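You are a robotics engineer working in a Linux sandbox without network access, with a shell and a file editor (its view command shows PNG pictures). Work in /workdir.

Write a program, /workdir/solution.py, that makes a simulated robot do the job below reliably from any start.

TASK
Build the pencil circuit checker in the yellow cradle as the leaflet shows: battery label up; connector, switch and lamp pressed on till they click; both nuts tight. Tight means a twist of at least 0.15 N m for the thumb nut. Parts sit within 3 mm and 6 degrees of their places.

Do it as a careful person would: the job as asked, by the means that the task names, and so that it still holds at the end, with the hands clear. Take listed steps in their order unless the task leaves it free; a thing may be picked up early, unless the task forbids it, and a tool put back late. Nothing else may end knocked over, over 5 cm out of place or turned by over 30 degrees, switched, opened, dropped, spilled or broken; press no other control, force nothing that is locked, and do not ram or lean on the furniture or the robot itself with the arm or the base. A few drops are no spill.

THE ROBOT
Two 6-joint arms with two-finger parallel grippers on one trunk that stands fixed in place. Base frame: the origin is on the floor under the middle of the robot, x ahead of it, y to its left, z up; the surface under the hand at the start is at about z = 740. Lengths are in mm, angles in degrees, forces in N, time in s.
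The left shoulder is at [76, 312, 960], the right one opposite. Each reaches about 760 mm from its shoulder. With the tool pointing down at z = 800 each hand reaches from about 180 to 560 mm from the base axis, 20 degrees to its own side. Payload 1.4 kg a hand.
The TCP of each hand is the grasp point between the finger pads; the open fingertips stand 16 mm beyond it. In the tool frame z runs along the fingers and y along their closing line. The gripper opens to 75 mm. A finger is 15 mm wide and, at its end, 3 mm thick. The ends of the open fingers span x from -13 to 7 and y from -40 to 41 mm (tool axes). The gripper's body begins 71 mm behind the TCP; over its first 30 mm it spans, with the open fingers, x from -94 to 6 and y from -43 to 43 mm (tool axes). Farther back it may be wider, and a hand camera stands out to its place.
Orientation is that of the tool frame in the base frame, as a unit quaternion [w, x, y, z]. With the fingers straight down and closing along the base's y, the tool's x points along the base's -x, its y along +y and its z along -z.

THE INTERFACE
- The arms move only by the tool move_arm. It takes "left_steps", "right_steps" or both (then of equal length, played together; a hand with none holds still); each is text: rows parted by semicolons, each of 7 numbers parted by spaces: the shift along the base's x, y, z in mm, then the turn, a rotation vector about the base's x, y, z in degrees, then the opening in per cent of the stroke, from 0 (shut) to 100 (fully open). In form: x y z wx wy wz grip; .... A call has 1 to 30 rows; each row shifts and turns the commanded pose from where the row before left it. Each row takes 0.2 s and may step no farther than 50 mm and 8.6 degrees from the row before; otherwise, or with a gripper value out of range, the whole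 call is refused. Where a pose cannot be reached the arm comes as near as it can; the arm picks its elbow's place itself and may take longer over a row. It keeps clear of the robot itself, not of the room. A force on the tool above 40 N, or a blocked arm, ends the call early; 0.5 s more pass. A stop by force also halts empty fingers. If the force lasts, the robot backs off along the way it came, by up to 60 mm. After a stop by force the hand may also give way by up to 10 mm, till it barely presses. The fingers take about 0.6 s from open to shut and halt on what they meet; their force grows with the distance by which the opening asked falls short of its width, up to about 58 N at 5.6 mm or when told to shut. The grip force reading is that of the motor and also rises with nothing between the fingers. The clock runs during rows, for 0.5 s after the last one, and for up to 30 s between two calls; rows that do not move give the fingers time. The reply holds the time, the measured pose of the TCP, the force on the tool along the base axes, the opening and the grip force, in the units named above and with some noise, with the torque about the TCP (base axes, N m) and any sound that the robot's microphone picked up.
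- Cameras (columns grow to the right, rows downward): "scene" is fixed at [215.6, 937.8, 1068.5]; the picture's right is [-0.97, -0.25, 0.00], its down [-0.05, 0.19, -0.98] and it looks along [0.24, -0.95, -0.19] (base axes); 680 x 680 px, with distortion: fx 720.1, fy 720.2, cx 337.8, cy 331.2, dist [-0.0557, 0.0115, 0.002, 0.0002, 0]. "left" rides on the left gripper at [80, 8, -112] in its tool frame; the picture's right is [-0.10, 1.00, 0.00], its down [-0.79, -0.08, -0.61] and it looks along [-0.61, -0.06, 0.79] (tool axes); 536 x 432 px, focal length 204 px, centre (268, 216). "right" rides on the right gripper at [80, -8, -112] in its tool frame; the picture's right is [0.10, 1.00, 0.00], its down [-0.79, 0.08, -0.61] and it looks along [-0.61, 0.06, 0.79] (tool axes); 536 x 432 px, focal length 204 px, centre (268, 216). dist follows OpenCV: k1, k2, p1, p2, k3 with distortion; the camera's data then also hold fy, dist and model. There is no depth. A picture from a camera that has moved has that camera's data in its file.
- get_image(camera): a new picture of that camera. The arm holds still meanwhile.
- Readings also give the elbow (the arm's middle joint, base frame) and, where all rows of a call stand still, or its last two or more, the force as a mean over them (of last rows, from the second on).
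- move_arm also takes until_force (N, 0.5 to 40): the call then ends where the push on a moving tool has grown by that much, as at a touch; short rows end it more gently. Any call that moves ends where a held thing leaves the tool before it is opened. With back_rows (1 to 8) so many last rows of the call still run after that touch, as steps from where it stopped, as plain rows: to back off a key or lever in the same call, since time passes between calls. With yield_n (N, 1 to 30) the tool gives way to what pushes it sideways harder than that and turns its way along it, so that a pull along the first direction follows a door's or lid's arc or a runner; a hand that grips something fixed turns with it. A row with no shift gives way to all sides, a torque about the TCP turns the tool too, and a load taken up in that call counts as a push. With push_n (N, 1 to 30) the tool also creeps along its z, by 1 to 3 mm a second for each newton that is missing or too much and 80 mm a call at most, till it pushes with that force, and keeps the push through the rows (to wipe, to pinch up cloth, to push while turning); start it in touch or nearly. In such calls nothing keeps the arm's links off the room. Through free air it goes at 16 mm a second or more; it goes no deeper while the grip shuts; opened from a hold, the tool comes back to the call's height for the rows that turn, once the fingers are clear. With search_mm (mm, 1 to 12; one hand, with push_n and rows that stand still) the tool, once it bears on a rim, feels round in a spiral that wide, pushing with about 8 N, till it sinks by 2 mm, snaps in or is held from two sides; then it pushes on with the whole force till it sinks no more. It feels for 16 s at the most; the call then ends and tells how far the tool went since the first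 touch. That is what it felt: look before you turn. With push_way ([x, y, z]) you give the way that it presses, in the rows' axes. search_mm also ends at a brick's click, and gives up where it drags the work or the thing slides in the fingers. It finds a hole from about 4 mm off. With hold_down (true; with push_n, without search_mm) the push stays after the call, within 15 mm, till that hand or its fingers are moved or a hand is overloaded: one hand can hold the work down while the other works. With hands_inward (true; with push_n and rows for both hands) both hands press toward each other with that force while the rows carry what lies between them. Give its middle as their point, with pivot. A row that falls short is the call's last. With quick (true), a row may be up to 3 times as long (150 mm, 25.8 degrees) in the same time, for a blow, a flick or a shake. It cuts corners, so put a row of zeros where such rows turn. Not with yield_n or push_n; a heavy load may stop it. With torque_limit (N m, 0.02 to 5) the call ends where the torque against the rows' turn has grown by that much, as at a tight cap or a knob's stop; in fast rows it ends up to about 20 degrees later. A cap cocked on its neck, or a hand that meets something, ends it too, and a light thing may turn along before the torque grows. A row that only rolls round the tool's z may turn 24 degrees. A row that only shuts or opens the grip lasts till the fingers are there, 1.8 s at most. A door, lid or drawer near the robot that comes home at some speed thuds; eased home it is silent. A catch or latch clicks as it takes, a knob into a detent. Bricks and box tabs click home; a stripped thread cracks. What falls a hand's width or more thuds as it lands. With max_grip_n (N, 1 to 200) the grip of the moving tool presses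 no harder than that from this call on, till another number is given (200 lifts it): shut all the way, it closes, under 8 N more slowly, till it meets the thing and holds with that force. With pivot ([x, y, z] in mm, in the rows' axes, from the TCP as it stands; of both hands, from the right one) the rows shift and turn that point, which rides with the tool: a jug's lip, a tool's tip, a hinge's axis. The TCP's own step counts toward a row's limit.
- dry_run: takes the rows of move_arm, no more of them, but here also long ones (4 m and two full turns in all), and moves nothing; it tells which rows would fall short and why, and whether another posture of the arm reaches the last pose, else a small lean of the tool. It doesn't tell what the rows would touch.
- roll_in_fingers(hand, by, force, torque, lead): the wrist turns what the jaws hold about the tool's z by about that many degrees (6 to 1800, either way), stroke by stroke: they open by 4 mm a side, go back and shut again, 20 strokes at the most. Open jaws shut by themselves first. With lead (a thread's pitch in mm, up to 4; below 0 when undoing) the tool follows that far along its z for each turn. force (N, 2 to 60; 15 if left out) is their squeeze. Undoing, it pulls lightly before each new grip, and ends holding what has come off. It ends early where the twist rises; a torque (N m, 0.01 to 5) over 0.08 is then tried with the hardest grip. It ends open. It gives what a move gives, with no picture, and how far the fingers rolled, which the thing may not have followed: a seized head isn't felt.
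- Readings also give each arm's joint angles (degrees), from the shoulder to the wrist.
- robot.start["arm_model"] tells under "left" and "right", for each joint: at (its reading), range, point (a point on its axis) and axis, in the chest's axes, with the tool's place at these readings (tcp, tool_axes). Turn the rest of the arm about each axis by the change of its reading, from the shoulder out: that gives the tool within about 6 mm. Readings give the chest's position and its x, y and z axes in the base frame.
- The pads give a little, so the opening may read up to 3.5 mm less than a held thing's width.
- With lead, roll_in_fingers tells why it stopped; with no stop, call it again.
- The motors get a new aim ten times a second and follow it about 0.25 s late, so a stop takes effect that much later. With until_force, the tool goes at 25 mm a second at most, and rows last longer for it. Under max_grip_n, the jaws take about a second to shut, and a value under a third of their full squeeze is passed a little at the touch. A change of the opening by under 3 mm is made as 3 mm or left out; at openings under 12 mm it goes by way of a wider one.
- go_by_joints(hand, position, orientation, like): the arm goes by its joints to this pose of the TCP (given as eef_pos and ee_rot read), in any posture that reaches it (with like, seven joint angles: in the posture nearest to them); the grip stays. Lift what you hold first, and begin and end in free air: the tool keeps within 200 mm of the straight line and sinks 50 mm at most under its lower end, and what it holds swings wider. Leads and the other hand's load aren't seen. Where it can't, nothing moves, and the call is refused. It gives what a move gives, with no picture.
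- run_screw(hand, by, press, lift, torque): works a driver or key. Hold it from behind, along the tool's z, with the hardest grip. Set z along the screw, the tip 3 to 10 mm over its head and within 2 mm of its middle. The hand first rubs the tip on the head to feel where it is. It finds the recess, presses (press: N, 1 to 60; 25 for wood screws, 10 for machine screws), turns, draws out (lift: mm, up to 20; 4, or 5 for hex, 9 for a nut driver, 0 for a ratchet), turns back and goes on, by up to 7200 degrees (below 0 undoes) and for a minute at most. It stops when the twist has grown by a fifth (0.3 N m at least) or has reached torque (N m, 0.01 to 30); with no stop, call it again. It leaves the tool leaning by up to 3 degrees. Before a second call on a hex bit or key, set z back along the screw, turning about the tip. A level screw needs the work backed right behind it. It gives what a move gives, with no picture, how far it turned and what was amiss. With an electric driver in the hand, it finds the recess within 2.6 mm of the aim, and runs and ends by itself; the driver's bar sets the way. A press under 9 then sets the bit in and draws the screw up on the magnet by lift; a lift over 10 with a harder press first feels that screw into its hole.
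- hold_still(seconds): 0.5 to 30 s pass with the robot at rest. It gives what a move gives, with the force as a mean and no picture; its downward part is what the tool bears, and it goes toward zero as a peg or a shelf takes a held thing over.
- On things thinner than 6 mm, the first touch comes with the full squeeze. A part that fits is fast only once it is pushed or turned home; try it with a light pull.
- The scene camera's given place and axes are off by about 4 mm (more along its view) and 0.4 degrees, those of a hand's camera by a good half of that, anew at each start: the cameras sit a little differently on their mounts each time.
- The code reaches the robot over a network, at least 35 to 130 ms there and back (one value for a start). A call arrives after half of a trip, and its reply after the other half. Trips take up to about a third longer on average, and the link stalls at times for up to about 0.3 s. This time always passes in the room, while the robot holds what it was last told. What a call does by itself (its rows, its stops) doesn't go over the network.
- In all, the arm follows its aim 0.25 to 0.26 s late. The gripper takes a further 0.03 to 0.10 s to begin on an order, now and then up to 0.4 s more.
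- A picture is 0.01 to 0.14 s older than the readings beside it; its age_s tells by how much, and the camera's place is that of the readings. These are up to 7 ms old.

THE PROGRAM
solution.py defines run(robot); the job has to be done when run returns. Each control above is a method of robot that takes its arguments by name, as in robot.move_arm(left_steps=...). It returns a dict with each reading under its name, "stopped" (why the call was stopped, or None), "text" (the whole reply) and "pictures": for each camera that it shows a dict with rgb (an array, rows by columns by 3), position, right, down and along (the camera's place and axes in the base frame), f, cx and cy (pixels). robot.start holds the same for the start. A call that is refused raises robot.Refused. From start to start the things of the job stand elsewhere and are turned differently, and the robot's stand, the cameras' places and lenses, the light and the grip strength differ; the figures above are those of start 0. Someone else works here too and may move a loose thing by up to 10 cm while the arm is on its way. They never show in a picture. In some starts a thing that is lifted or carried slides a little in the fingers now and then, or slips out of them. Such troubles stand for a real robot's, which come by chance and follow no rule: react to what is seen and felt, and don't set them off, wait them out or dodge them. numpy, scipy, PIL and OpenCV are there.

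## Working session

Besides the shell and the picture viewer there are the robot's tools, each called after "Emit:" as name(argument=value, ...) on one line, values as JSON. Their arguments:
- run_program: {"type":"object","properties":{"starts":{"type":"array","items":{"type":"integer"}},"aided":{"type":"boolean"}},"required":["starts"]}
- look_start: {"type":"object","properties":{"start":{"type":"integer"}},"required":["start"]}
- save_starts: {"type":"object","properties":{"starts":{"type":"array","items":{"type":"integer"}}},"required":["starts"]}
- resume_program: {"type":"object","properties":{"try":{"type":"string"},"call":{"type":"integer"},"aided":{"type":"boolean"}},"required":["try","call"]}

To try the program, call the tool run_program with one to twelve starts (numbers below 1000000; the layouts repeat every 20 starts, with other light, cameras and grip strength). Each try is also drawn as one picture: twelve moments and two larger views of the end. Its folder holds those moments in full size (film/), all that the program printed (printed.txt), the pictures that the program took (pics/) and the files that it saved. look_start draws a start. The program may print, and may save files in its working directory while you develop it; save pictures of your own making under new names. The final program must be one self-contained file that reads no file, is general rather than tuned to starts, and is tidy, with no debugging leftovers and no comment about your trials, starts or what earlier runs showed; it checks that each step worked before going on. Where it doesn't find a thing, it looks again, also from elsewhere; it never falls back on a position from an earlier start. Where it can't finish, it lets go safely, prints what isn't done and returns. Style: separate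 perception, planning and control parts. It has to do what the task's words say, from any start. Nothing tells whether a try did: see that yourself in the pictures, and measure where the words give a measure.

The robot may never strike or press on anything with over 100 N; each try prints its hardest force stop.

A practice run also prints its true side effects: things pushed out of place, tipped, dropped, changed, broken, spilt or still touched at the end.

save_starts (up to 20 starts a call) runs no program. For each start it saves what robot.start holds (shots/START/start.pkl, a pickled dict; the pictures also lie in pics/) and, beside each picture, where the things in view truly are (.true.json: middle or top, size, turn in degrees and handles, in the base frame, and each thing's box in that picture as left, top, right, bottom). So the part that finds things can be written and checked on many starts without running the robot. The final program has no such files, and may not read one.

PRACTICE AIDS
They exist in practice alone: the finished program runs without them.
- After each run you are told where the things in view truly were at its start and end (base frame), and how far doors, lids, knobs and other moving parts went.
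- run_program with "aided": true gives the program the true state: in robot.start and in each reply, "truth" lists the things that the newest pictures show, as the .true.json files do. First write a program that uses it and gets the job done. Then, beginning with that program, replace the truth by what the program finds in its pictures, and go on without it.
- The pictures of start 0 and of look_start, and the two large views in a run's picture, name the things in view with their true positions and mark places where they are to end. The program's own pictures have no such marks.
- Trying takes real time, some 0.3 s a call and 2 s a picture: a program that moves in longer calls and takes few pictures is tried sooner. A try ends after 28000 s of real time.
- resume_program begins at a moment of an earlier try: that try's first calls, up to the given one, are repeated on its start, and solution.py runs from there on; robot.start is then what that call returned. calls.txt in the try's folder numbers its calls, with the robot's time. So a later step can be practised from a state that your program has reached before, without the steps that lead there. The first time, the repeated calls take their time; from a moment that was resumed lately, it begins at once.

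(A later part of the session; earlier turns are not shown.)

```bash
cd /workdir && cat src/i_job.py
```

```text
# ======================================================================================
# Control: looking around
# ======================================================================================


class Scout:
    """Takes the hands' cameras to where they can see, and keeps the bench up to date."""

    def __init__(self, hands, bench, planner):
        self.hands, self.bench, self.planner = hands, bench, planner

    def look_at(self, place, distance, swings=(0,), hands=None):
        """Views of a place from so many degrees round it, as far as a hand can get them."""
        views = []
        for swing in swings:
            if vantage := self.planner.vantage(np.array(place, float), distance, swing, hands):
                hand, tool = vantage
                hand.travel(tool, FULL_OPENING)
                views.append(hand.look())
        return views

    def glimpses(self, pictures):
        """Rough places of the cradle in the base frame: from the pictures at hand, then from new ones."""
        def sight(picture):
            return sight_cradle(View(picture), TABLE_IN_BASE - TABLE_LEVEL)

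        yield max((sight(pictures[hand.side]) for hand in self.hands), key=lambda sighting: sighting[1])[0]
        yield sight(pictures["scene"])[0]
        for hand in self.hands:
            hand.travel(hand.calibration.base @ pointing_down((380, 0, 980), 0, 20))
            yield sight(hand.photograph())[0]

    def get_bearings(self, hand, middle):
        """Tries to tie a hand's readings to the mat, given roughly where the cradle is in the base frame."""
        for back, height in ((50, 105), (80, 130), (20, 90)):
            hand.calibration = Calibration(hand.kinematics, pose(CRADLE_MIDDLE - middle))
            hand.tool = hand.calibration.true_pose(hand.angles)
            ahead = max(CRADLE_MIDDLE[0] - back, hand.calibration.base[0, 3] + 290)
            hand.travel(pointing_down((ahead, 0, height), -hand.shoulder[1] / 15, 5), FULL_OPENING)
            shots = [(hand.photograph(), hand.opening)]
            hand.set_opening(30)
            shots.append((hand.photograph(), hand.opening))
            hand.mount = measure_mount(shots, nominal_mount(hand.side))
            view = View(shots[0][0], hand.tool @ hand.mount)
            register(view)
            view.screens = gripper_bodies(view.camera @ inv(hand.mount), FULL_OPENING)
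            shifts = [(x, y, 0) for x in range(-100, 101, 50) for y in range(-100, 101, 50)]
            (gain, due), shift = max((weigh(Thing(CRADLE, pose(shift)), [view], [(BOARD, pose(shift))]), shift)
                                     for shift in shifts)
            note('bearings', hand.side, view.registered, gain, due, shift, hand.mount[:3, 3])  #D
            if view.registered and gain > 0.6 * due > 0:
                tool = shifted(view.camera, -np.array(shift)) @ inv(hand.mount)
                hand.calibration.learn(hand.angles, tool)
                hand.tool, self.bench.base = tool, hand.calibration.base
                return True
        return False

    def sweep(self, hand, swing=0):
        """Views of the half of the board on a hand's side."""
        side, views = np.sign(hand.shoulder[1]), []
        for x, y in ((-70, 30), (-70, 160), (-70, 280), (85, 280), (85, 160), (85, 30)):
            with contextlib.suppress(Trouble):
                views += self.look_at((x, side * y, 0), 225, [swing], [hand])
        return views

    def survey(self, pictures):
        """Finds the mat with each hand, and the parts on it."""
        middles, views = self.glimpses(pictures), []
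        for hand in reversed(self.hands):
            for middle in middles:
                with contextlib.suppress(Trouble):
                    if middle is not None and self.get_bearings(hand, middle):
                        break
            else:
                raise Trouble("the cradle and the mat could not be made out")
            known = np.r_[apply(inv(self.bench.base), CRADLE_MIDDLE)[:2], middle[2]]
            middles = itertools.chain([known], self.glimpses(pictures))
            views += self.sweep(hand)
        self.bench.discover(views, 1.05)
        self.bench.discover_rests(views)

    def examine(self, thing):
        """Finds a doubtful thing anew from close by."""
        self.bench.forget(thing)
        self.bench.discover(self.look_at(thing.place, 170, (35, 0, -35)), 0.95, leaning=True)
        confirmed = {other for other in self.bench.loose if norm(other.place - thing.place) < 20}
        self.bench.doubtful -= confirmed
        if not confirmed:
            self.bench.mirages.append(thing)

    def search(self, kind):
        """Looks for a missing part: where it was last seen first, then all over the board."""
        def found(views, leaning):
            self.bench.discover(views, least_merit, leaning)
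            return any(thing.kind is kind for thing in self.bench.loose)

        for swing, least_merit in ((30, 1.05), (-30, 0.9)):
            place = self.bench.last_seen.get(kind)
            if place is not None and found(self.look_at(place * (1, 1, 0), 210, (swing, 0, -swing)), True):
                return
            for hand in sorted(self.hands, key=lambda hand: hand.parked):
                if found(self.sweep(hand, swing), swing < 0):
                    return
        self.bench.mirages.clear()
        raise Trouble(f"no {kind.name} is to be found")

    def inspect(self):
        """Strikes off the fitted parts that two looks at the cradle do not show."""
        gone = self.bench.fitted
        for swing in (0, 40):
            gone = self.bench.vanished(gone, self.look_at(CRADLE_MIDDLE, 180, [swing])) if gone else []
        for thing in gone:
            self.bench.forget(thing)


# ======================================================================================
# Control: handling the parts
# ======================================================================================

TIGHT = 0.35            # N m, by the motors' reading
RUNNING_GRIP = 12.0     # N; a nut that has come home slips in so light a grip
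SNAPPING_GRIP = 45.0
FULL_GRIP = 200.0
NUT_OPENING = 33.0
FINGER_THICKNESS = 3.9  # where it passes the top of the cradle's posts
GROPING = ((0, 0), (0, 0), (0, 0), (0.7, 0), (-0.7, 0), (0, 0.8), (0, -0.8), (1.4, 0), (-1.4, 0))


class Fitter:
    """The skills of a hand, each guided by its camera."""

    def __init__(self, bench, planner):
        self.bench, self.planner = bench, planner

    def recheck(self, thing, view, least_merit):
        """Brings a loose thing's pose up to date; it is trouble if it is not where it was."""
        scenery = self.bench.scenery(thing)
        seen, support = refine(lengthwise(thing, [view], scenery), [view], scenery)
        gain, due = weigh(seen, [view], scenery)
        note('   recheck', step_between(thing.frame, seen.frame)[[0, 1, 5]], '%.2f %.2f %.0f' % (support, gain / (due + 1), due))  #D
        if gain / (due + 100) + support < least_merit:
            self.bench.forget(thing)
            raise Trouble(f"the {thing.kind.name} is not where it was")
        thing.frame = seen.frame

    def pick(self, thing, transfer):
        hand, grip = transfer.hand, transfer.grip
        thing.frame = transfer.source
        above = corners_of([thing.body])[:, 2].max() - thing.place[2] + 9
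        hand.travel(raised(thing.frame @ grip.tool, above + 18), transfer.opening)
        self.recheck(thing, hand.look(), 0.9)
        hand.approach(raised(thing.frame @ grip.tool, above))
        self.recheck(thing, hand.look(), 0.75)
        for _ in range(3):
            hand.move(thing.frame @ grip.tool, touching=True)
            self.recheck(thing, hand.look(), 0.6)
            miss = step_between(hand.tool, thing.frame @ grip.tool)
            note('   at grip', miss)  #D
            if norm(miss[:3]) < 1.5:
                break
            if miss[2] < -4.5:
                self.bench.doubtful.add(thing)
                raise Trouble(f"the fingers do not get down round the {thing.kind.name}")
            hand.aim = moved(hand.aim, -0.7 * miss)
        self.bench.forget(thing)
        hand.set_opening(max(grip.width - 8, 0), pace=3, max_grip_n=FULL_GRIP)
        if not -4.5 < hand.opening - grip.width < 2:
            raise Trouble(f"the fingers missed the {thing.kind.name}")
        seen, support = refine(thing, [hand.look()], self.bench.scenery())
        hand.held = Thing(thing.kind, inv(hand.tool) @ seen.frame)
        note('   gripped', step_between(inv(grip.tool), hand.held.frame), '%.2f' % support, 'moved', step_between(thing.frame, seen.frame)[[0, 1, 5]])  #D

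    def watch(self, hand, seat=None):
        """The pose of the held thing, or of the empty tool, from a new picture.  A seat is measured too."""
        view = hand.look()
        if not hand.held:
            return hand.tool
        thing = Thing(hand.held.kind, hand.tool @ hand.held.frame)
        axes = hand.tool[:3, :3]
        freedom = np.zeros((6, 5))
        freedom[:3, 0], freedom[:3, 1], freedom[3:, 2:] = (0, 0, 2), 0.5 * axes[:, 1], axes * (0.5, 2, 1)
        seen, support = refine(thing, [view], self.bench.scenery(), freedom)
        slide = step_between(thing.frame, seen.frame)
        note('   watch', seen.place, 'in hand', slide, '%.2f' % support)  #D
        if norm(slide[:3]) < 1.2 and norm(slide[3:]) < 2:
            seen.frame = moved(thing.frame, 0.3 * slide)
        hand.held.frame = inv(hand.tool) @ seen.frame
        if seat:
            others = self.bench.things(seat) + [seen.body]
            found, support = refine(seat, [view], others, SLIDING / 10, reaches=(2, 1.5))
            seat.frame = moved(seat.frame, 0.6 * step_between(seat.frame, found.frame))
            note('   seat', found.place, '%.2f %.2f' % (yaw_of(found.frame), support))  #D
        return seen.frame

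    def carry(self, hand, target, seat=None):
        hand.travel(hand.placing(target))
        self.watch(hand, seat)
        self.bench.base = hand.calibration.base

    def line_up(self, hand, seat, place):
        """Brings the held thing, in free air, to a pose in the frame of its seat."""
        for attempt in range(5):
            hand.approach(hand.placing(seat.frame @ place), 0.5 if attempt else 0.8)
            miss = step_between(self.watch(hand, seat), seat.frame @ place)
            note('   line up', miss)  #D
            if norm(miss[:2]) < 0.45 + 0.1 * attempt and abs(miss[2]) < 1.5 and norm(miss[3:]) < 1.5:
                return

    def sink(self, hand, target, height):
        """Lowers the held thing to a pose from so far above it.  Returns None, or the height it stuck at."""
        bias, corners = np.zeros(6), hand.held.kind.corners if hand.held else np.zeros((1, 3))
        for level in np.linspace(height, -1, int((height + 1) / 5.5) + 2)[1:]:
            wanted = raised(target, level)
            hand.move(hand.placing(moved(wanted, bias)), pace=3.0, touching=True)
            seen = self.watch(hand)
            miss, above = step_between(seen, wanted), apply(seen - wanted, corners)[:, 2].max()
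            note('   lowered', '%.1f' % level, miss, '%.1f' % above)  #D
            if above > 3.2:
                return level + above
            bias += 0.4 * miss * (1, 1, 0, 1, 1, 1)
        return None if norm(miss[:2]) < 1.4 else 0.0

    def insert(self, hand, seat, place, entry, tries=len(GROPING)):
        """Lowers the held thing to a pose on its seat, lifting it and trying again when it catches."""
        for attempt, offset in enumerate(GROPING[:tries]):
            aim = shifted(place, (*offset, 0))
            if attempt:
                hand.move(hand.placing(raised(seat.frame @ aim, entry + 3)), touching=True)
            self.line_up(hand, seat, raised(aim, entry + 2.5))
            entry = self.sink(hand, seat.frame @ aim, entry + 2.5)
            if entry is None:
                return
            note('  CAUGHT at %.1f' % entry)  #D
        raise Snag("it keeps catching on the way down")

    def press(self, hand, goal, way, most):
        """Pushes the held thing toward its goal, harder and harder, and tells whether it clicked."""
        target, bias, clicked = hand.placing(goal), np.zeros(6), False
        for force in np.arange(2.5, most + 1, 2.5):
            hand.lean(moved(target, bias), force * way)
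            if clicked:
                hand.look()
                break
            clicked = hand.clicked
            hand.look()
            miss = step_between(hand.tool @ hand.held.frame, goal)
            note('   press', force, miss)  #D
            miss[:3] -= way * (miss[:3] @ way)
            bias += 0.6 * miss
        hand.move(shifted(target, way * ((hand.tool - target)[:3, 3] @ way)), touching=True)
        self.watch(hand)
        return clicked

    def let_go(self, hand):
        if hand.held:
            self.bench.last_seen[hand.held.kind] = (hand.tool @ hand.held.frame)[:3, 3]
        hand.release(self.planner.release_opening(hand))
        hand.move(raised(hand.tool, 30))

    def lay_down(self, hand, destination):
        """Puts the held thing on the mat or on a rest."""
        self.carry(hand, raised(destination, 20))
        with contextlib.suppress(Snag):
            self.insert(hand, Thing(CRADLE, pose()), destination, 7, tries=3)
        self.let_go(hand)

    def fit(self, hand, step, turn):
        """Puts the held part, so turned, in its place, and sees that it has stayed there."""
        seat, part = step.seat, step.part
        goal = inv(seat.frame) @ pose(step.goal[:3, 3], turn)
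        start, entry = shifted(goal, step.rest), step.entry - step.rest[2]
        self.carry(hand, raised(seat.frame @ start, entry + 12), seat)
        for attempt in itertools.count():
            self.insert(hand, seat, start, entry)
            clicked = step.push and self.press(hand, seat.frame @ goal, -unit(step.rest), step.push)
            if clicked or part.kind not in PLUGS:
                break
            hand.move(*(hand.placing(raised(seat.frame @ start, height)) for height in (0, entry + 3)))
            if attempt == 2:
                raise Trouble("it does not click home")
        due = seat.frame @ (goal if step.push else start)
        part.frame = pose((*(hand.tool @ hand.held.frame)[:2, 3], due[2, 3]), due[:3, :3])
        self.let_go(hand)
        view = hand.look()
        self.bench.fitted.append(part)
        for thing in [seat] * (seat.kind is BATTERY) + [part] * (part.kind not in (NUT, *PLUGS)):
            thing.frame = refine(thing, [view], self.bench.scenery(thing))[0].frame
        miss = step_between(part.frame, due)
        note('  FITTED', step.name, -miss)  #D
        if not clicked and (self.bench.vanished([part], [view]) or norm(miss[:2]) > 2.5 or abs(miss[5]) > 5):
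            self.bench.forget(part)
            raise Trouble("it has not stayed in its place")
        step.fast = clicked or part.kind not in (CONNECTOR, NUT)

    def squeeze(self, battery, connector):
        """Snaps the connector on between the fingers, as the board would slide away from a push."""
        cradle = self.bench.cradle
        faces = np.array([corners_of([battery.body])[:, 0].min(), corners_of([connector.body])[:, 0].max()])
        pads = (faces + cradle.place[0] + BETWEEN_POSTS + (FINGER_THICKNESS, -FINGER_THICKNESS)) / 2
        pinch = self.planner.pinch((pads.mean(), *battery.place[1:]))
        if not pinch:
            raise Trouble("no hand can squeeze it on")
        (hand, tool), opening = pinch, np.ptp(pads)
        note('  pinch', hand.side, faces, pads, tool[:3, 2], tool[:3, 0])  #D
        hand.travel(raised(tool, 30), opening)
        hand.look()
        for _ in range(2):
            self.insert(hand, cradle, inv(cradle.frame) @ tool, 13.5)
            hand.send([STILL] * 4, 0, touching=True, max_grip_n=SNAPPING_GRIP)
            clicked = hand.clicked
            hand.release(opening)
            hand.move(raised(hand.tool, 30))
            if clicked:
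                battery.frame = cradle.frame @ BATTERY_AT_WALL
                connector.frame = battery.frame @ CONNECTOR_ON_BATTERY
                return
        self.bench.forget(connector)
        raise Trouble("it does not click home")

    def straddle(self, hand, nut, grip):
        """Centres the open fingers on a nut on its stud, and measures how high it sits."""
        for _ in range(3):
            seen, support = refine(nut, [hand.look()], self.bench.scenery(nut), np.eye(6)[:, 2:3] * 2)
            nut.frame = moved(nut.frame, 0.6 * step_between(nut.frame, seen.frame))
            miss = step_between(hand.tool, pose(nut.place) @ grip)
            note('   straddle %.1f' % seen.place[2], miss, '%.2f' % support)  #D
            if norm(miss[:3]) < 2.0:
                return
            hand.move(pose(nut.place) @ grip, heed=0.5)

    @staticmethod
    def spin(hand, path):
        """Runs a nut down in a light grip, and tells whether it met resistance."""
        hand.send([STILL] * 2, 0, touching=True, max_grip_n=RUNNING_GRIP)
        return hand.move(*path, turn=25.5, quick=True, touching=True, torque_limit=0.1)

    @staticmethod
    def wrench(hand, path):
        """Turns a nut bit by bit in a hard grip, and tells whether it got tight."""
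        hand.send([STILL] * 2, 0, touching=True, max_grip_n=FULL_GRIP)
        twists = [0.0, 0.0]
        for tool in path:
            hand.move(tool, touching=True)
            twists.append(hand.torque[2])
            if np.mean(twists[-3:]) > TIGHT:
                return True
        return False

    def tighten(self, nut, goal):
        """Screws a nut down its stud, stroke by stroke, till it is tight."""
        nut.frame = pose((*goal[:2, 3], nut.place[2]))
        strokes = self.planner.strokes(nut)
        if not strokes:
            raise Trouble("no hand can turn it")
        hand, grip, sweep = strokes
        pace = min(24.0, 3.5 / max(norm(grip[:2, 2]), 0.01))
        angles = np.linspace(0, sweep, int(sweep / pace) + 2)
        note('  strokes', hand.side, grip[:3, 2], sweep)  #D

        def at(angle, lead=THREAD_PITCH):
            return raised(pose(nut.place, (0, 0, -angle)), -lead * angle / 360) @ grip

        hand.travel(raised(at(0), 18), NUT_OPENING)
        hand.look()
        hand.move(at(0))
        home = False
        for _ in range(int(3600 / sweep)):
            self.straddle(hand, nut, grip)
            if home and self.wrench(hand, map(at, np.arange(3, min(sweep, 75), 3))):
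                hand.release(NUT_OPENING)
                hand.move(raised(hand.tool, 25))
                return
            home = not home and self.spin(hand, map(at, angles[1:])) and nut.place[2] < goal[2, 3] + 2.5
            reached = np.argmin([norm(rot_vector(inv(at(angle)) @ hand.tool)) for angle in angles])
            nut.frame = raised(nut.frame, -THREAD_PITCH * angles[reached] / 360)
            hand.release(NUT_OPENING)
            hand.move(*(at(angle, 0) for angle in angles[reached::-1]), turn=25.5, quick=True, heed=0.5)
        raise Trouble("it does not get tight")


# ======================================================================================
# Control: the job
# ======================================================================================

MOST_EFFORTS = 12


class Job:
    def __init__(self, robot):
        self.hands = left, right = Hand(robot, "left"), Hand(robot, "right")
        left.partner, right.partner = right, left
        self.bench = Bench()
        self.planner = Planner(self.hands, self.bench)
        self.scout = Scout(self.hands, self.bench, self.planner)
        self.fitter = Fitter(self.bench, self.planner)
        self.steps = leaflet(self.bench.cradle)
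        self.transfer = None

    def undone(self):
        return [step for step in self.steps if not (step.part in self.bench.fitted and step.fast)]

    def carry_out(self, thing, transfer, step):
        """Takes a part, and fits it or lays it down to be taken anew."""
        self.transfer = transfer
        self.fitter.pick(thing, transfer)
        if transfer.final:
            self.fitter.fit(transfer.hand, step, transfer.destination[:3, :3])
        else:
            self.fitter.lay_down(transfer.hand, transfer.destination)
            self.bench.discover(self.scout.look_at(transfer.destination[:3, 3], 190, hands=[transfer.hand]), 1.05)

    def clear_room(self):
        """Moves the parts away that the pencils would come to lie over."""
        room = Obstacles([(PENCIL_ROOM, self.bench.cradle.frame)])
        for thing in list(self.bench.loose):
            if thing.kind is not PENCIL and thing in self.bench.loose and room.clearance([thing.body], 1) < 1:
                step = next(step for step in self.undone() if step.part.kind is thing.kind)
                if transfer := self.planner.by_way_of_mat(thing, step):
                    self.carry_out(thing, transfer, step)

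    def fetch(self, step):
        """Does the next thing that brings a step's part nearer to its place."""
        kind = step.part.kind
        if kind is PENCIL:
            self.clear_room()
        if not any(thing.kind is kind for thing in self.bench.loose):
            self.scout.search(kind)
        things = [thing for thing in self.bench.loose if thing.kind is kind]
        for plan, thing in itertools.product((self.planner.straight_in, self.planner.by_way_of_mat), things):
            if thing in self.bench.doubtful:
                return self.scout.examine(thing)
            if transfer := plan(thing, step):
                return self.carry_out(thing, transfer, step)
        self.bench.doubtful.update(things)
        raise Trouble("no hand can take it")

    def advance(self, step):
        if step.part not in self.bench.fitted:
            return self.fetch(step)
        if step.part.kind is NUT:
            self.fitter.tighten(step.part, step.goal)
        else:
            self.fitter.squeeze(step.seat, step.part)
        step.fast = True

    def recover(self):
        """Frees the working hand, putting back what it still holds, and sees what is left in the cradle."""
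        for hand in self.hands:
            if not hand.parked:
                hand.failures.append(hand.tool)
            if hand.held and hand.gripping:
                with contextlib.suppress(Trouble):
                    self.fitter.lay_down(hand, self.transfer.source)
            if hand.held or hand.touching:
                with contextlib.suppress(Trouble):
                    self.fitter.let_go(hand)
        with contextlib.suppress(Trouble):
            self.scout.inspect()

    def build(self):
        efforts = collections.Counter()
        while undone := self.undone():
            step = undone[0]
            efforts[step] += 1
            if efforts[step] > MOST_EFFORTS:
                raise Trouble(f"the {step.name} could not be fitted")
            note('STEP', step.name)  #D
            try:
                self.advance(step)
                if not self.undone():
                    self.scout.inspect()
            except Trouble as trouble:
                print(f"{step.name}: {trouble}")
                self.recover()

    def withdraw(self):
        for hand in self.hands:
            with contextlib.suppress(Trouble):
                hand.park()


def run(robot):
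    job = Job(robot)
    try:
        job.scout.survey(robot.start["pictures"])
        job.build()
        print("The circuit checker is built.")
    except Trouble as trouble:
        print(f"Stopped: {trouble}.  Not done:", ", ".join(step.name for step in job.undone()))
    job.withdraw()
```

```bash
cd /workdir && cat src/g_plan.py src/h_hand.py
```

```text
# ======================================================================================
# Planning: which hand takes a part, how, and where to
# ======================================================================================

Grip = collections.namedtuple("Grip", "tool width cost")    # tool: the tool's pose in the part's frame
Transfer = collections.namedtuple("Transfer", "hand grip opening source destination final")

GAPS = (13.0, 9.0, 5.0)     # by which the open fingers may be wider than a part
PAD_GIVE = 1.0
REGRIP_COST = 25.0
PENCIL_ROOM = [box((55, 122), (-34, 34), (0, 30), WOOD, spacing=3)]


class Step:
    """A part's place on its seat, which is the cradle or a part in it, and its way there.

    entry: how far above its place the part is free of the cradle.
    rest: where, from its place, it gets to without a push or a turn.
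    push: the most newtons with which it is pushed from there.
    fast: whether the part, once in its place, needs no more squeezing or screwing.
    """

    def __init__(self, name, kind, seat, place, yaw, entry, rest=(0, 0, 0), push=0.0):
        self.name, self.part, self.seat, self.place = name, Thing(kind, pose()), seat, pose(place, (0, 0, yaw))
        self.entry, self.rest, self.push, self.fast = entry, np.array(rest, float), push, False

    @property
    def goal(self):
        return self.seat.frame @ self.place

    def ways(self):
        """For each way round in which the part may go in, poses that it passes, last one first."""
        start = shifted(self.goal, self.rest)
        if self.part.kind is NUT:
            return [[start @ pose(turn=(0, 0, yaw))] for yaw in range(0, 90, 15)]
        return [[self.goal, start]]


def leaflet(cradle):
    """The steps in their order.  The connector's place is where it touches the battery's terminals."""
    near, far = STUDS_X
    battery = Step("battery", BATTERY, cradle, (-2.6, 0, 13.7), 0, 9)
    return [battery,
            Step("connector", CONNECTOR, battery.part, (31.2, 0, 0), 0, 16, (2, 0, 0), 5),
            Step("right pencil", PENCIL, cradle, (29.8, -NOTCH_Y, 19), 0, 6.5, (1.4, 0, 0), 2.5),
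            Step("left pencil", PENCIL, cradle, (29.8, NOTCH_Y, 19), 0, 6.5, (1.4, 0, 0), 2.5),
            Step("far clamp bar", BAR, cradle, (far, 0, 27), 90, 19.5),
            Step("near clamp bar", BAR, cradle, (near, 0, 27), 90, 19.5),
            Step("far thumb nut", NUT, cradle, (far, 0, 40.3), 0, 10.7, (0, 0, 7)),
            Step("near thumb nut", NUT, cradle, (near, 0, 40.3), 0, 10.7, (0, 0, 7)),
            Step("switch", SWITCH, cradle, (SOCKET_X, 15, 20.3), 90, 8, (0, 0, 7), 20),
            Step("lamp", LAMP, cradle, (SOCKET_X, -15, 20.3), 90, 8, (0, 0, 7), 20)]


@functools.cache
def grips_for(kind):
    grips = []
    for axis, sign, handle in itertools.product(kind.jaws, (1, -1), kind.handles):
        if axis == 0 and handle:
            continue
        jaw, extent = np.eye(3)[axis], kind.corners[:, axis]
        middle = jaw * (extent.min() + extent.max()) / 2 + (handle, 0, 0)
        for angle, depth in itertools.product(np.arange(0, 360, 7.5), (3, 1.5, 0, -2)):
            along = rot(jaw * angle) @ np.roll(jaw, 1)
            turn = np.c_[np.cross(sign * jaw, along), sign * jaw, along]
            grips.append(Grip(pose(middle + (depth - FINGER_TIP) * along, turn), np.ptp(extent),
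                              0.45 * (3 - depth) ** 2 + 0.1 * abs(handle)))
    return grips


def bounds_of(bodies):
    pieces = [(solid, frame) for solids, frame in bodies for solid in solids]
    corners = [apply(frame, solid.corners) for solid, frame in pieces]
    return pieces, np.array([points.min(0) for points in corners]), np.array([points.max(0) for points in corners])


class Obstacles:
    def __init__(self, bodies):
        self.pieces, self.lows, self.highs = bounds_of(bodies)

    def clearance(self, bodies, enough):
        """The least distance of the bodies from the obstacles, up to what is enough."""
        pieces, lows, highs = bounds_of(bodies)
        gaps = np.maximum(lows[:, None] - self.highs, self.lows - highs[:, None]).max(2)
        for i, j in np.argwhere(gaps < enough):
            if gaps[i, j] < enough and enough > 0:
                (solid, frame), (other, other_frame) = pieces[i], self.pieces[j]
                between = inv(other_frame) @ frame
                gap = min(other.distance(apply(between, solid.points)).min(),
                          solid.distance(apply(inv(between), other.points)).min())
                enough = min(enough, max(gap, gaps[i, j]))
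        return enough

    def gripper_clearance(self, tool, opening):
        """The room that the fingertips have; the rest of the gripper counts as 4 mm larger."""
        *fingers, palm = gripper_bodies(tool, opening)
        room = self.clearance([(solids[2:], frame) for solids, frame in fingers] + [palm, (CAMERA_BODY, tool)], 9) - 4
        return self.clearance([(solids[:2], frame) for solids, frame in fingers], room)

    def crowding(self, frames, grip, gap):
        """A cost for how close a grip comes to the obstacles at these poses, and when opened at the first."""
        room = self.gripper_clearance(frames[0] @ grip.tool, grip.width + gap)
        for frame in frames:
            if room > 0.2:
                room = min(room, self.gripper_clearance(frame @ grip.tool, grip.width - PAD_GIVE))
        return 16 / (room + 1) - 16 / 6 if room > 0.2 else np.inf


class Planner:
    def __init__(self, hands, bench):
        self.hands, self.bench = hands, bench

    def awkwardness(self, tools, floors):
        """For each hand, how awkward it is to have the tool at these poses; inf where it cannot be."""
        costs = np.full((len(self.hands), *tools.shape[:-2]), np.inf, np.float32)
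        free = tools[..., 2, 2] < -0.55
        margins = 1.2 + 0.06 * np.linalg.norm(GRIPPER_CORNERS[:, ::2] - (0, FINGER_TIP), axis=1) - 0.36
        lowest = (tools[free][:, 2, :3] @ GRIPPER_CORNERS.T - margins).min(1) + tools[free][:, 2, 3]
        free[free] = lowest > np.broadcast_to(floors, free.shape)[free]
        tools = tools[free]
        lifted = pose((0, 0, 45)) @ tools
        lean = np.degrees(np.arccos(np.minimum(-tools[:, 2, 2], 1)))
        for hand, cost in zip(self.hands, costs):
            spare = np.minimum(hand.spare(tools), hand.spare(lifted))
            away = np.linalg.norm(tools[:, :2, 3] - hand.shoulder[:2], axis=1)
            cost[free] = np.where(spare > 3, 40 / np.maximum(spare, 1) + lean / 10 + (lean / 18) ** 2 + away / 150, np.inf)
        return costs

    def holds(self, kind, frames):
        """The awkwardness of each hand's each grip on a part at each of these poses: [pose, hand, grip]."""
        tools = np.array([grip.tool for grip in grips_for(kind)])
        return np.array([self.awkwardness(frame @ tools, support_level(frame[:3, 3])) for frame in frames])

    def misgiving(self, hand, tool, place):
        """A cost for a pose that is close to the robot's body, or hides a place behind it, or has failed before."""
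        eye, place = apply(inv(self.bench.base), [(tool @ hand.mount)[:3, 3], place])
        sightline = np.min([solid.distance(np.linspace(eye, place, 12)) for solid in TORSO], axis=0)
        failures = sum(norm(np.delete(step_between(tool, failed), 2)) < 20 for failed in hand.failures)
        return 20 * (sightline.min() < 12) + max(0.0, 65 - sightline[0]) / 2 + 12 * failures

    def choose(self, thing, ways, costs, final):
        """The best transfer that touches nothing, given the costs of the ways of putting the thing down."""
        grips, sources = grips_for(thing.kind), [thing.frame @ twin for twin in thing.kind.twins]
        picks = self.holds(thing.kind, sources) + [grip.cost for grip in grips]
        beside_board = [(BOARD, pose())] if support_level(thing.place) < 0 else []
        obstacles = Obstacles(self.bench.obstacles(thing) + beside_board)

        @functools.cache
        def taking(source, grip):
            return min((obstacles.crowding([sources[source]], grips[grip], gap) + (GAPS[0] - gap) / 2, gap)
                       for gap in GAPS)

        @functools.cache
        def putting(way, grip):
            return obstacles.crowding(ways[way], grips[grip], GAPS[-1] - 2)

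        options = [(picks[source, side, grip] + costs[way, side, grip], source, way, side, grip)
                   for source, side, grip in np.argwhere(np.isfinite(picks + costs.min(0)))
                   for way in np.argsort(costs[:, side, grip])[:12]]
        best, least = None, np.inf
        for cost, source, way, side, index in sorted(options):
            if cost >= least - 0.2:
                break
            hand, grip, ends = self.hands[side], grips[index], (sources[source], ways[way][0])
            extra, gap = taking(source, index)
            if cost + extra < least:
                cost += putting(way, index) + sum(self.misgiving(hand, end @ grip.tool, end[:3, 3]) for end in ends)
            if cost + extra < least - 0.2:
                best, least = Transfer(hand, grip, grip.width + gap, *ends, final), cost + extra
        note('  plan', thing.kind.name, final, '%.1f' % least, best and (best.hand.side, 'open %.0f/%.0f' % (best.opening, best.grip.width), best.grip.tool[:3, 3], 'pick z,x', (best.source @ best.grip.tool)[:3, 2], (best.source @ best.grip.tool)[:3, 0], 'put', best.destination[:3, 3], best.destination[2, :3], (best.destination @ best.grip.tool)[:3, 2], (best.destination @ best.grip.tool)[:3, 0]))  #D
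        return best

    def goal_costs(self, step):
        """The awkwardness of each grip at its worst over the step's movement."""
        return np.array([self.holds(step.part.kind, way).max(0) for way in step.ways()])

    def straight_in(self, thing, step):
        return self.choose(thing, step.ways(), self.goal_costs(step), True)

    def free_places(self, thing):
        """A few open places on the mat, near the thing if that may be."""
        places = np.array(list(itertools.product(range(-110, 111, 20), range(-290, 291, 20))), float)
        _, lows, highs = bounds_of(self.bench.obstacles(thing) + [(PENCIL_ROOM, self.bench.cradle.frame)])
        outside = np.maximum(lows[:, :2] - places[:, None], places[:, None] - highs[:, :2]).clip(0)
        room = np.linalg.norm(outside, axis=2).min(1) - min(thing.kind.radius, 40)
        reach = np.min([np.linalg.norm(places - hand.shoulder[:2], axis=1) for hand in self.hands], axis=0)
        merit = np.minimum(room, 45) - 0.04 * np.linalg.norm(places - thing.place[:2], axis=1) - 0.1 * abs(reach - 380)
        for _ in range(3):
            place = places[merit.argmax()]
            merit[np.linalg.norm(places - place, axis=1) < 70] = -np.inf
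            yield place

    def stations(self, thing):
        """Poses in which the thing could be laid down, each with the poses from which it would settle there."""
        kind, stations = thing.kind, []
        leans = [rot(angle * way) for way in np.eye(3) for angle in (-22.5, -15, 15, 22.5)]
        is_plug = kind in PLUGS
        for place, turn in itertools.product(self.free_places(thing), kind.lies):
            if not (is_plug and turn[2, 2] > 0.9):
                turns = [turn] + [turn @ lean for lean in leans if not is_plug and (turn @ lean)[2] @ turn[2] < 0.99]
                stations.append([kind.resting(place, leaning, 0.0) for leaning in turns])
        for rest in self.bench.rests:
            if is_plug and rest.kind is PLUG_REST:
                slot = raised(rest.frame, PLUG_REST_LEVEL)
                frames = [slot @ pose(turn=lean) @ pose((0, 0, 12)) for lean in [np.eye(3)] + leans[:8]]
                stations.append([raised(frame, PLUG_REST_LEVEL - apply(frame, kind.solids[0].corners)[:, 2].min())
                                 for frame in frames])
        others = Obstacles([body for body in self.bench.obstacles(thing) if body[0] is not PLUG_REST.solids])
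        return [frames for frames in stations if others.clearance([(kind.solids[:1], frames[0])], 5) >= 5]

    def by_way_of_mat(self, thing, step):
        """A transfer to where the thing can be taken anew, in as few stages as may be."""
        kind, stations = thing.kind, self.stations(thing)
        picks = np.array([self.holds(kind, [frames[0] @ twin for twin in kind.twins]).min(0) for frames in stations])
        picks += [grip.cost for grip in grips_for(kind)]
        destinations = [frame for frames in stations for frame in frames]
        station = np.repeat(np.arange(len(stations)), [len(frames) for frames in stations])
        leans = np.array([kind.angle_between(frame, frames[0]) for frames in stations for frame in frames])
        puts = self.holds(kind, destinations) + np.float32(leans[:, None, None] / 3)
        onward, goals, obstacles = self.goal_costs(step), step.ways(), Obstacles(self.bench.obstacles(thing))
        for way, side, index in np.argwhere(np.isfinite(onward)):
            goal, grip = goals[way][0], grips_for(kind)[index]
            onward[way, side, index] += (obstacles.crowding(goals[way], grip, GAPS[-1] - 2)
                                         + self.misgiving(self.hands[side], goal @ grip.tool, goal[:3, 3]))
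        onward = onward.min(0)
        for _ in range(3):
            costs = puts + (picks + onward).min((1, 2))[station, None, None] + REGRIP_COST
            onward = np.minimum(onward, costs.min(0))
        return self.choose(thing, [[frame] for frame in destinations], costs, False)

    def vantage(self, place, distance, swing=0, hands=None):
        """A hand and a pose from which it sees a place beside its fingers, or None."""
        obstacles, options = Obstacles(self.bench.obstacles()), []
        for hand, turn, pitch in itertools.product(hands or self.hands, range(-90, 91, 15), range(-20, 41, 10)):
            outward = place - hand.shoulder
            tool = pointing_down((0, 0, 0), np.degrees(np.arctan2(outward[1], outward[0])) / 2 + turn, pitch)
            tool = shifted(tool, place - apply(tool, hand.mount[:3, 3] + distance * np.array([-0.3, 0, 0.954])))
            if hand.spare(tool) > 4 and tool[2, 3] > 60:
                cost = abs(turn - swing) + abs(pitch - 10) + norm(outward[:2]) / 4 + 30 * hand.parked
                options.append((cost, hand, tool))
        for _, hand, tool in sorted(options, key=lambda option: option[0]):
            bodies = gripper_bodies(tool, FULL_OPENING) + [(CAMERA_BODY, tool)]
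            if obstacles.clearance(bodies, 15) >= 15 and self.misgiving(hand, tool, place) < 2:
                return hand, tool
        return None

    def release_opening(self, hand):
        """The widest of a few openings at which a hand's fingers touch nothing."""
        obstacles = Obstacles(self.bench.obstacles())
        roomy = (gap for gap in GAPS if obstacles.gripper_clearance(hand.tool, hand.opening + gap) > 1)
        return hand.opening + next(roomy, GAPS[-1])

    def pinch(self, place):
        """A hand and its pose for closing along the cradle with the fingertips at a place, or None."""
        options = []
        for hand, yaw, pitch in itertools.product(self.hands, (90, -90), range(-30, 31, 5)):
            tool = raised(pointing_down(place, yaw, pitch) @ pose((0, 0, -FINGER_TIP)), abs(pitch) / 10)
            spare = min(hand.spare(tool), hand.spare(raised(tool, 45)))
            if spare > 3:
                cost = abs(pitch) / 2 + 40 / spare + 3 * hand.parked + self.misgiving(hand, tool, place)
                options.append((cost, hand, tool))
        return min(options, key=lambda option: option[0])[1:] if options else None

    def strokes(self, nut):
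        """The hand, its first pose about a nut and the angle of the longest easy clockwise stroke, or None."""
        obstacles = Obstacles(self.bench.obstacles(nut))
        yaws, options = np.arange(200, -201, -5), []
        for pitch in range(0, 46, 5):
            grips = np.array([pointing_down((0, 0, 0), yaw, pitch) for yaw in yaws])
            grips = grips @ pose((0, 0, 3 - pitch / 20 - FINGER_TIP))
            tools = pose(nut.place) @ grips
            clear = np.array([obstacles.gripper_clearance(tool, 32) > 1.5 for tool in tools])
            for hand in self.hands:
                good = clear & (hand.spare(tools) > 4) & (hand.spare(pose((0, 0, 25)) @ tools) > 2)
                good[good] = [self.misgiving(hand, tool, nut.place) < 8 for tool in tools[good]]
                for first, end in np.flatnonzero(np.diff(np.r_[False, good, False])).reshape(-1, 2):
                    excess = max(0, end - first - 19) // 2 if pitch else 0
                    sweep = yaws[first + excess] - yaws[end - excess - 1]
                    options += [(sweep - 0.6 * pitch, hand, grips[first + excess], sweep)] * int(sweep >= 30)
        return max(options, key=lambda option: option[0])[1:] if options else None


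# ======================================================================================
# Control: one hand
# ======================================================================================

TRAVEL_LEVEL = 58.0
JOINT_STIFFNESS = np.radians([150, 350, 300, 20, 14, 10]) * 1000     # N mm per degree
JOINT_SLACK = np.array([0.7, 0, 0, 0, 1.0, 1.0])                     # play and friction that no weight takes up
ROW_GRAIN = np.repeat([0.1, 0.01], 3)                                # the robot rounds its rows to this
STILL = np.zeros(6)


class Trouble(Exception):
    """A step did not go as it should."""


class Slip(Trouble):
    """A thing has left the fingers."""


class Snag(Trouble):
    """A thing that is lowered has come to rest short of its place."""


class Hand:
    """Moves one arm in terms of the true pose of its tool, which it keeps track of.

    tool: the true pose.  reading: the pose that the motors tell, in the base frame.
    aim: the reading that the arm would settle at if nothing held it back.
    held: the thing in the fingers, in the tool's frame.
    failures: poses at which something has gone wrong.
    """

    def __init__(self, robot, side):
        self.robot, self.side = robot, side
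        self.kinematics = Kinematics(robot.start, side)
        self.calibration = Calibration(self.kinematics, pose((0, 0, TABLE_LEVEL - TABLE_IN_BASE)))
        self.mount = nominal_mount(side)
        self.angles = np.zeros(6)
        self.held, self.touching, self.parked = None, False, False
        self.partner, self.failures = None, []
        self._read(robot.start)
        self.aim, self.asked_opening = self.reading, self.opening

    def _read(self, reply):
        self.reply = reply
        self.opening = reply[self.side + "_gripper_width"]
        self.grip_force = reply[self.side + "_grip_force"]
        self.torque = np.array(reply[self.side + "_ft_torque"])
        self.clicked = any(sound in str(reply.get("heard")) for sound in ("snap", "click"))
        turn = Rotation.from_quat(np.roll(reply[self.side + "_ee_rot"], -1)).as_matrix()
        self.reading = pose(reply[self.side + "_eef_pos"], turn)
        angles = self.kinematics.solve(self.reading)
        self.calibration.stir(angles - self.angles)
        self.angles, self.tool = angles, self.calibration.true_pose(angles)

    @property
    def shoulder(self):
        return apply(self.calibration.base, self.kinematics.points[0])

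    @property
    def gripping(self):
        return self.opening > self.asked_opening + 2.5

    def spare(self, tools):
        return self.calibration.spare(tools)

    def placing(self, frame):
        """The tool's pose that gives the held thing, or else the tool itself, that pose."""
        return frame @ inv(self.held.frame) if self.held else frame

    def photograph(self):
        return self.robot.get_image(camera=self.side)["pictures"][self.side]

    def look(self):
        """A view from the hand's camera, which also tells where the tool truly is."""
        view = View(self.photograph())
        view.camera = self.tool @ self.mount
        register(view)
        if view.registered:
            self.tool = view.camera @ inv(self.mount)
            if not self.touching:
                self.calibration.learn(self.angles, self.tool)
        view.screens = gripper_bodies(self.tool, self.opening)
        return view

    def send(self, steps, openings=None, touching=False, heed=1.0, **options):
        """Runs rows of steps in the base frame and tells whether a torque limit ended them.

        heed: the share of what a free arm ends off its aim that is taken to last, not to be chance.
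        """
        steps = np.diff(np.round(np.cumsum([STILL, *steps], axis=0) / ROW_GRAIN), axis=0) * ROW_GRAIN
        openings = np.clip(np.broadcast_to(self.asked_opening if openings is None else openings, len(steps)),
                           0, FULL_OPENING)
        rows = [" ".join(f"{value:.2f}" for value in (*step, 100 * opening / FULL_OPENING))
                for step, opening in zip(steps, openings)]
        for first in range(0, len(rows), 30):
            try:
                self._read(self.robot.move_arm(**{self.side + "_steps": "; ".join(rows[first:first + 30])}, **options))
            except self.robot.Refused as refusal:
                self.aim = self.reading
                raise Trouble(f"a move was refused: {refusal}") from refusal
            stopped = self.reply["stopped"] or next((key for key in self.reply if "out of reach" in key), None)
            if stopped:
                break
        aim = self.reading if stopped else functools.reduce(moved, steps, self.aim)
        self.aim = aim if touching else moved(aim, heed * step_between(aim, self.reading))
        self.asked_opening, self.touching = openings[-1], touching
        if stopped and not any(word in stopped for word in ("torque", "twist")):
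            raise (Slip if "left the tool" in stopped else Trouble)(stopped)
        return bool(stopped)

    def steps_through(self, postures, pace, turn=8.4):
        """The rows that lead through sets of joint angles."""
        readings = [self.aim] + [self.kinematics.chain(angles)[0] for angles in postures]
        steps = []
        for before, after in zip(readings, readings[1:]):
            step = step_between(before, after)
            count = int(max(norm(step[:3]) / pace, norm(step[3:]) / turn)) + 1
            steps += [step / count] * count
        return steps

    def move(self, *tools, pace=8.0, turn=8.4, **options):
        """Goes through poses near by.  The robot also stops where a thing that was let go stays behind."""
        try:
            return self.send(self.steps_through(map(self.calibration.solve, tools), pace, turn) + [STILL], **options)
        except Slip:
            if self.held or self.gripping:
                raise
            return self.move(tools[-1], pace=pace, turn=turn, **options)

    def approach(self, target, heed=1.0):
        """Comes down to a pose near by with a dying sway, which leaves the joints in the middle of their slack."""
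        angles = self.calibration.solve(target)
        above = self.calibration.solve(raised(target, 8)) - angles
        heights, sways = (1, 1, 1, 1, 0.8, 0.6, 0.4, 0.2, 0, 0), (1, -0.75, 0.6, -0.48, 0.38, -0.3, 0.22, -0.1, 0, 0)
        self.send(self.steps_through(angles + np.outer(heights, above) + np.outer(sways, JOINT_SLACK), 20), heed=heed)

    def travel(self, target, opening=None):
        """Sends the other hand out of the way and goes to a pose."""
        self.partner.park()
        self.parked = False
        self._fly(target, opening)

    def park(self):
        if not self.parked:
            self._fly(self.calibration.base @ pointing_down((260, 430 if self.side == "left" else -430, 960)), None)
            self.parked = True

    def _fly(self, target, opening):
        """Goes up, across and down to a pose, and sets the opening once it is up."""
        swing = self.calibration.solve(target) - self.angles
        way = target[:3, 3] - self.tool[:3, 3]
        outline = np.vstack([GRIPPER_CORNERS, corners_of([self.held.body] if self.held else gripper_bodies(pose(), 75))])
        count = int(max(norm(way) / 30, np.abs(swing).max() / 5.5)) + 2
        path = []
        for share in (1 - np.cos(np.linspace(0, np.pi, count))) / 2:
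            turn = self.calibration.true_pose(self.angles + share * swing)[:3, :3]
            waypoint = pose(self.tool[:3, 3] + share * way, turn)
            path.append(raised(waypoint, max(0.0, TRAVEL_LEVEL - apply(waypoint, outline)[:, 2].min())))
        rise = path[0][2, 3] - self.tool[2, 3]
        ascent = [raised(self.tool, height) for height in (2, 6, 14, 26, 40) if height < rise] + path[:int(rise > 10)]
        descent = path[-1:] * int(path[-1][2, 3] > target[2, 3] + 5) + [target, target]
        steps = self.steps_through(map(self.calibration.solve, ascent + path + descent), pace=48.0)
        openings = np.full(len(steps), self.asked_opening if opening is None else opening)
        openings[:len(ascent)] = self.asked_opening
        self.send(steps, openings)

    def set_opening(self, opening, pace=FULL_OPENING, **options):
        count = max(1, int(abs(opening - self.asked_opening) / pace))
        openings = np.r_[np.linspace(self.asked_opening, opening, count + 1)[1:], opening]
        self.send([STILL] * (count + 1), openings, self.touching, **options)

    def release(self, opening):
        """Opens the fingers, and farther if they still squeeze something."""
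        self.held = None
        for wider in (opening, opening + 4, opening + 8):
            with contextlib.suppress(Slip):
                self.set_opening(wider)
                if self.grip_force < 3 or self.opening < wider - 1:
                    return

    def lean(self, target, force):
        """Winds up the soft joints so that the tool, held at a pose, pushes with a force."""
        angles = self.calibration.solve(target)
        reading, points, axes = self.kinematics.chain(angles)
        tips = apply(reading, (0, 0, FINGER_TIP - 3))
        windup = np.cross(axes, tips - points) @ force / JOINT_STIFFNESS
        self.send(self.steps_through([angles + windup], 5.0) + [STILL] * 2, touching=True)
```

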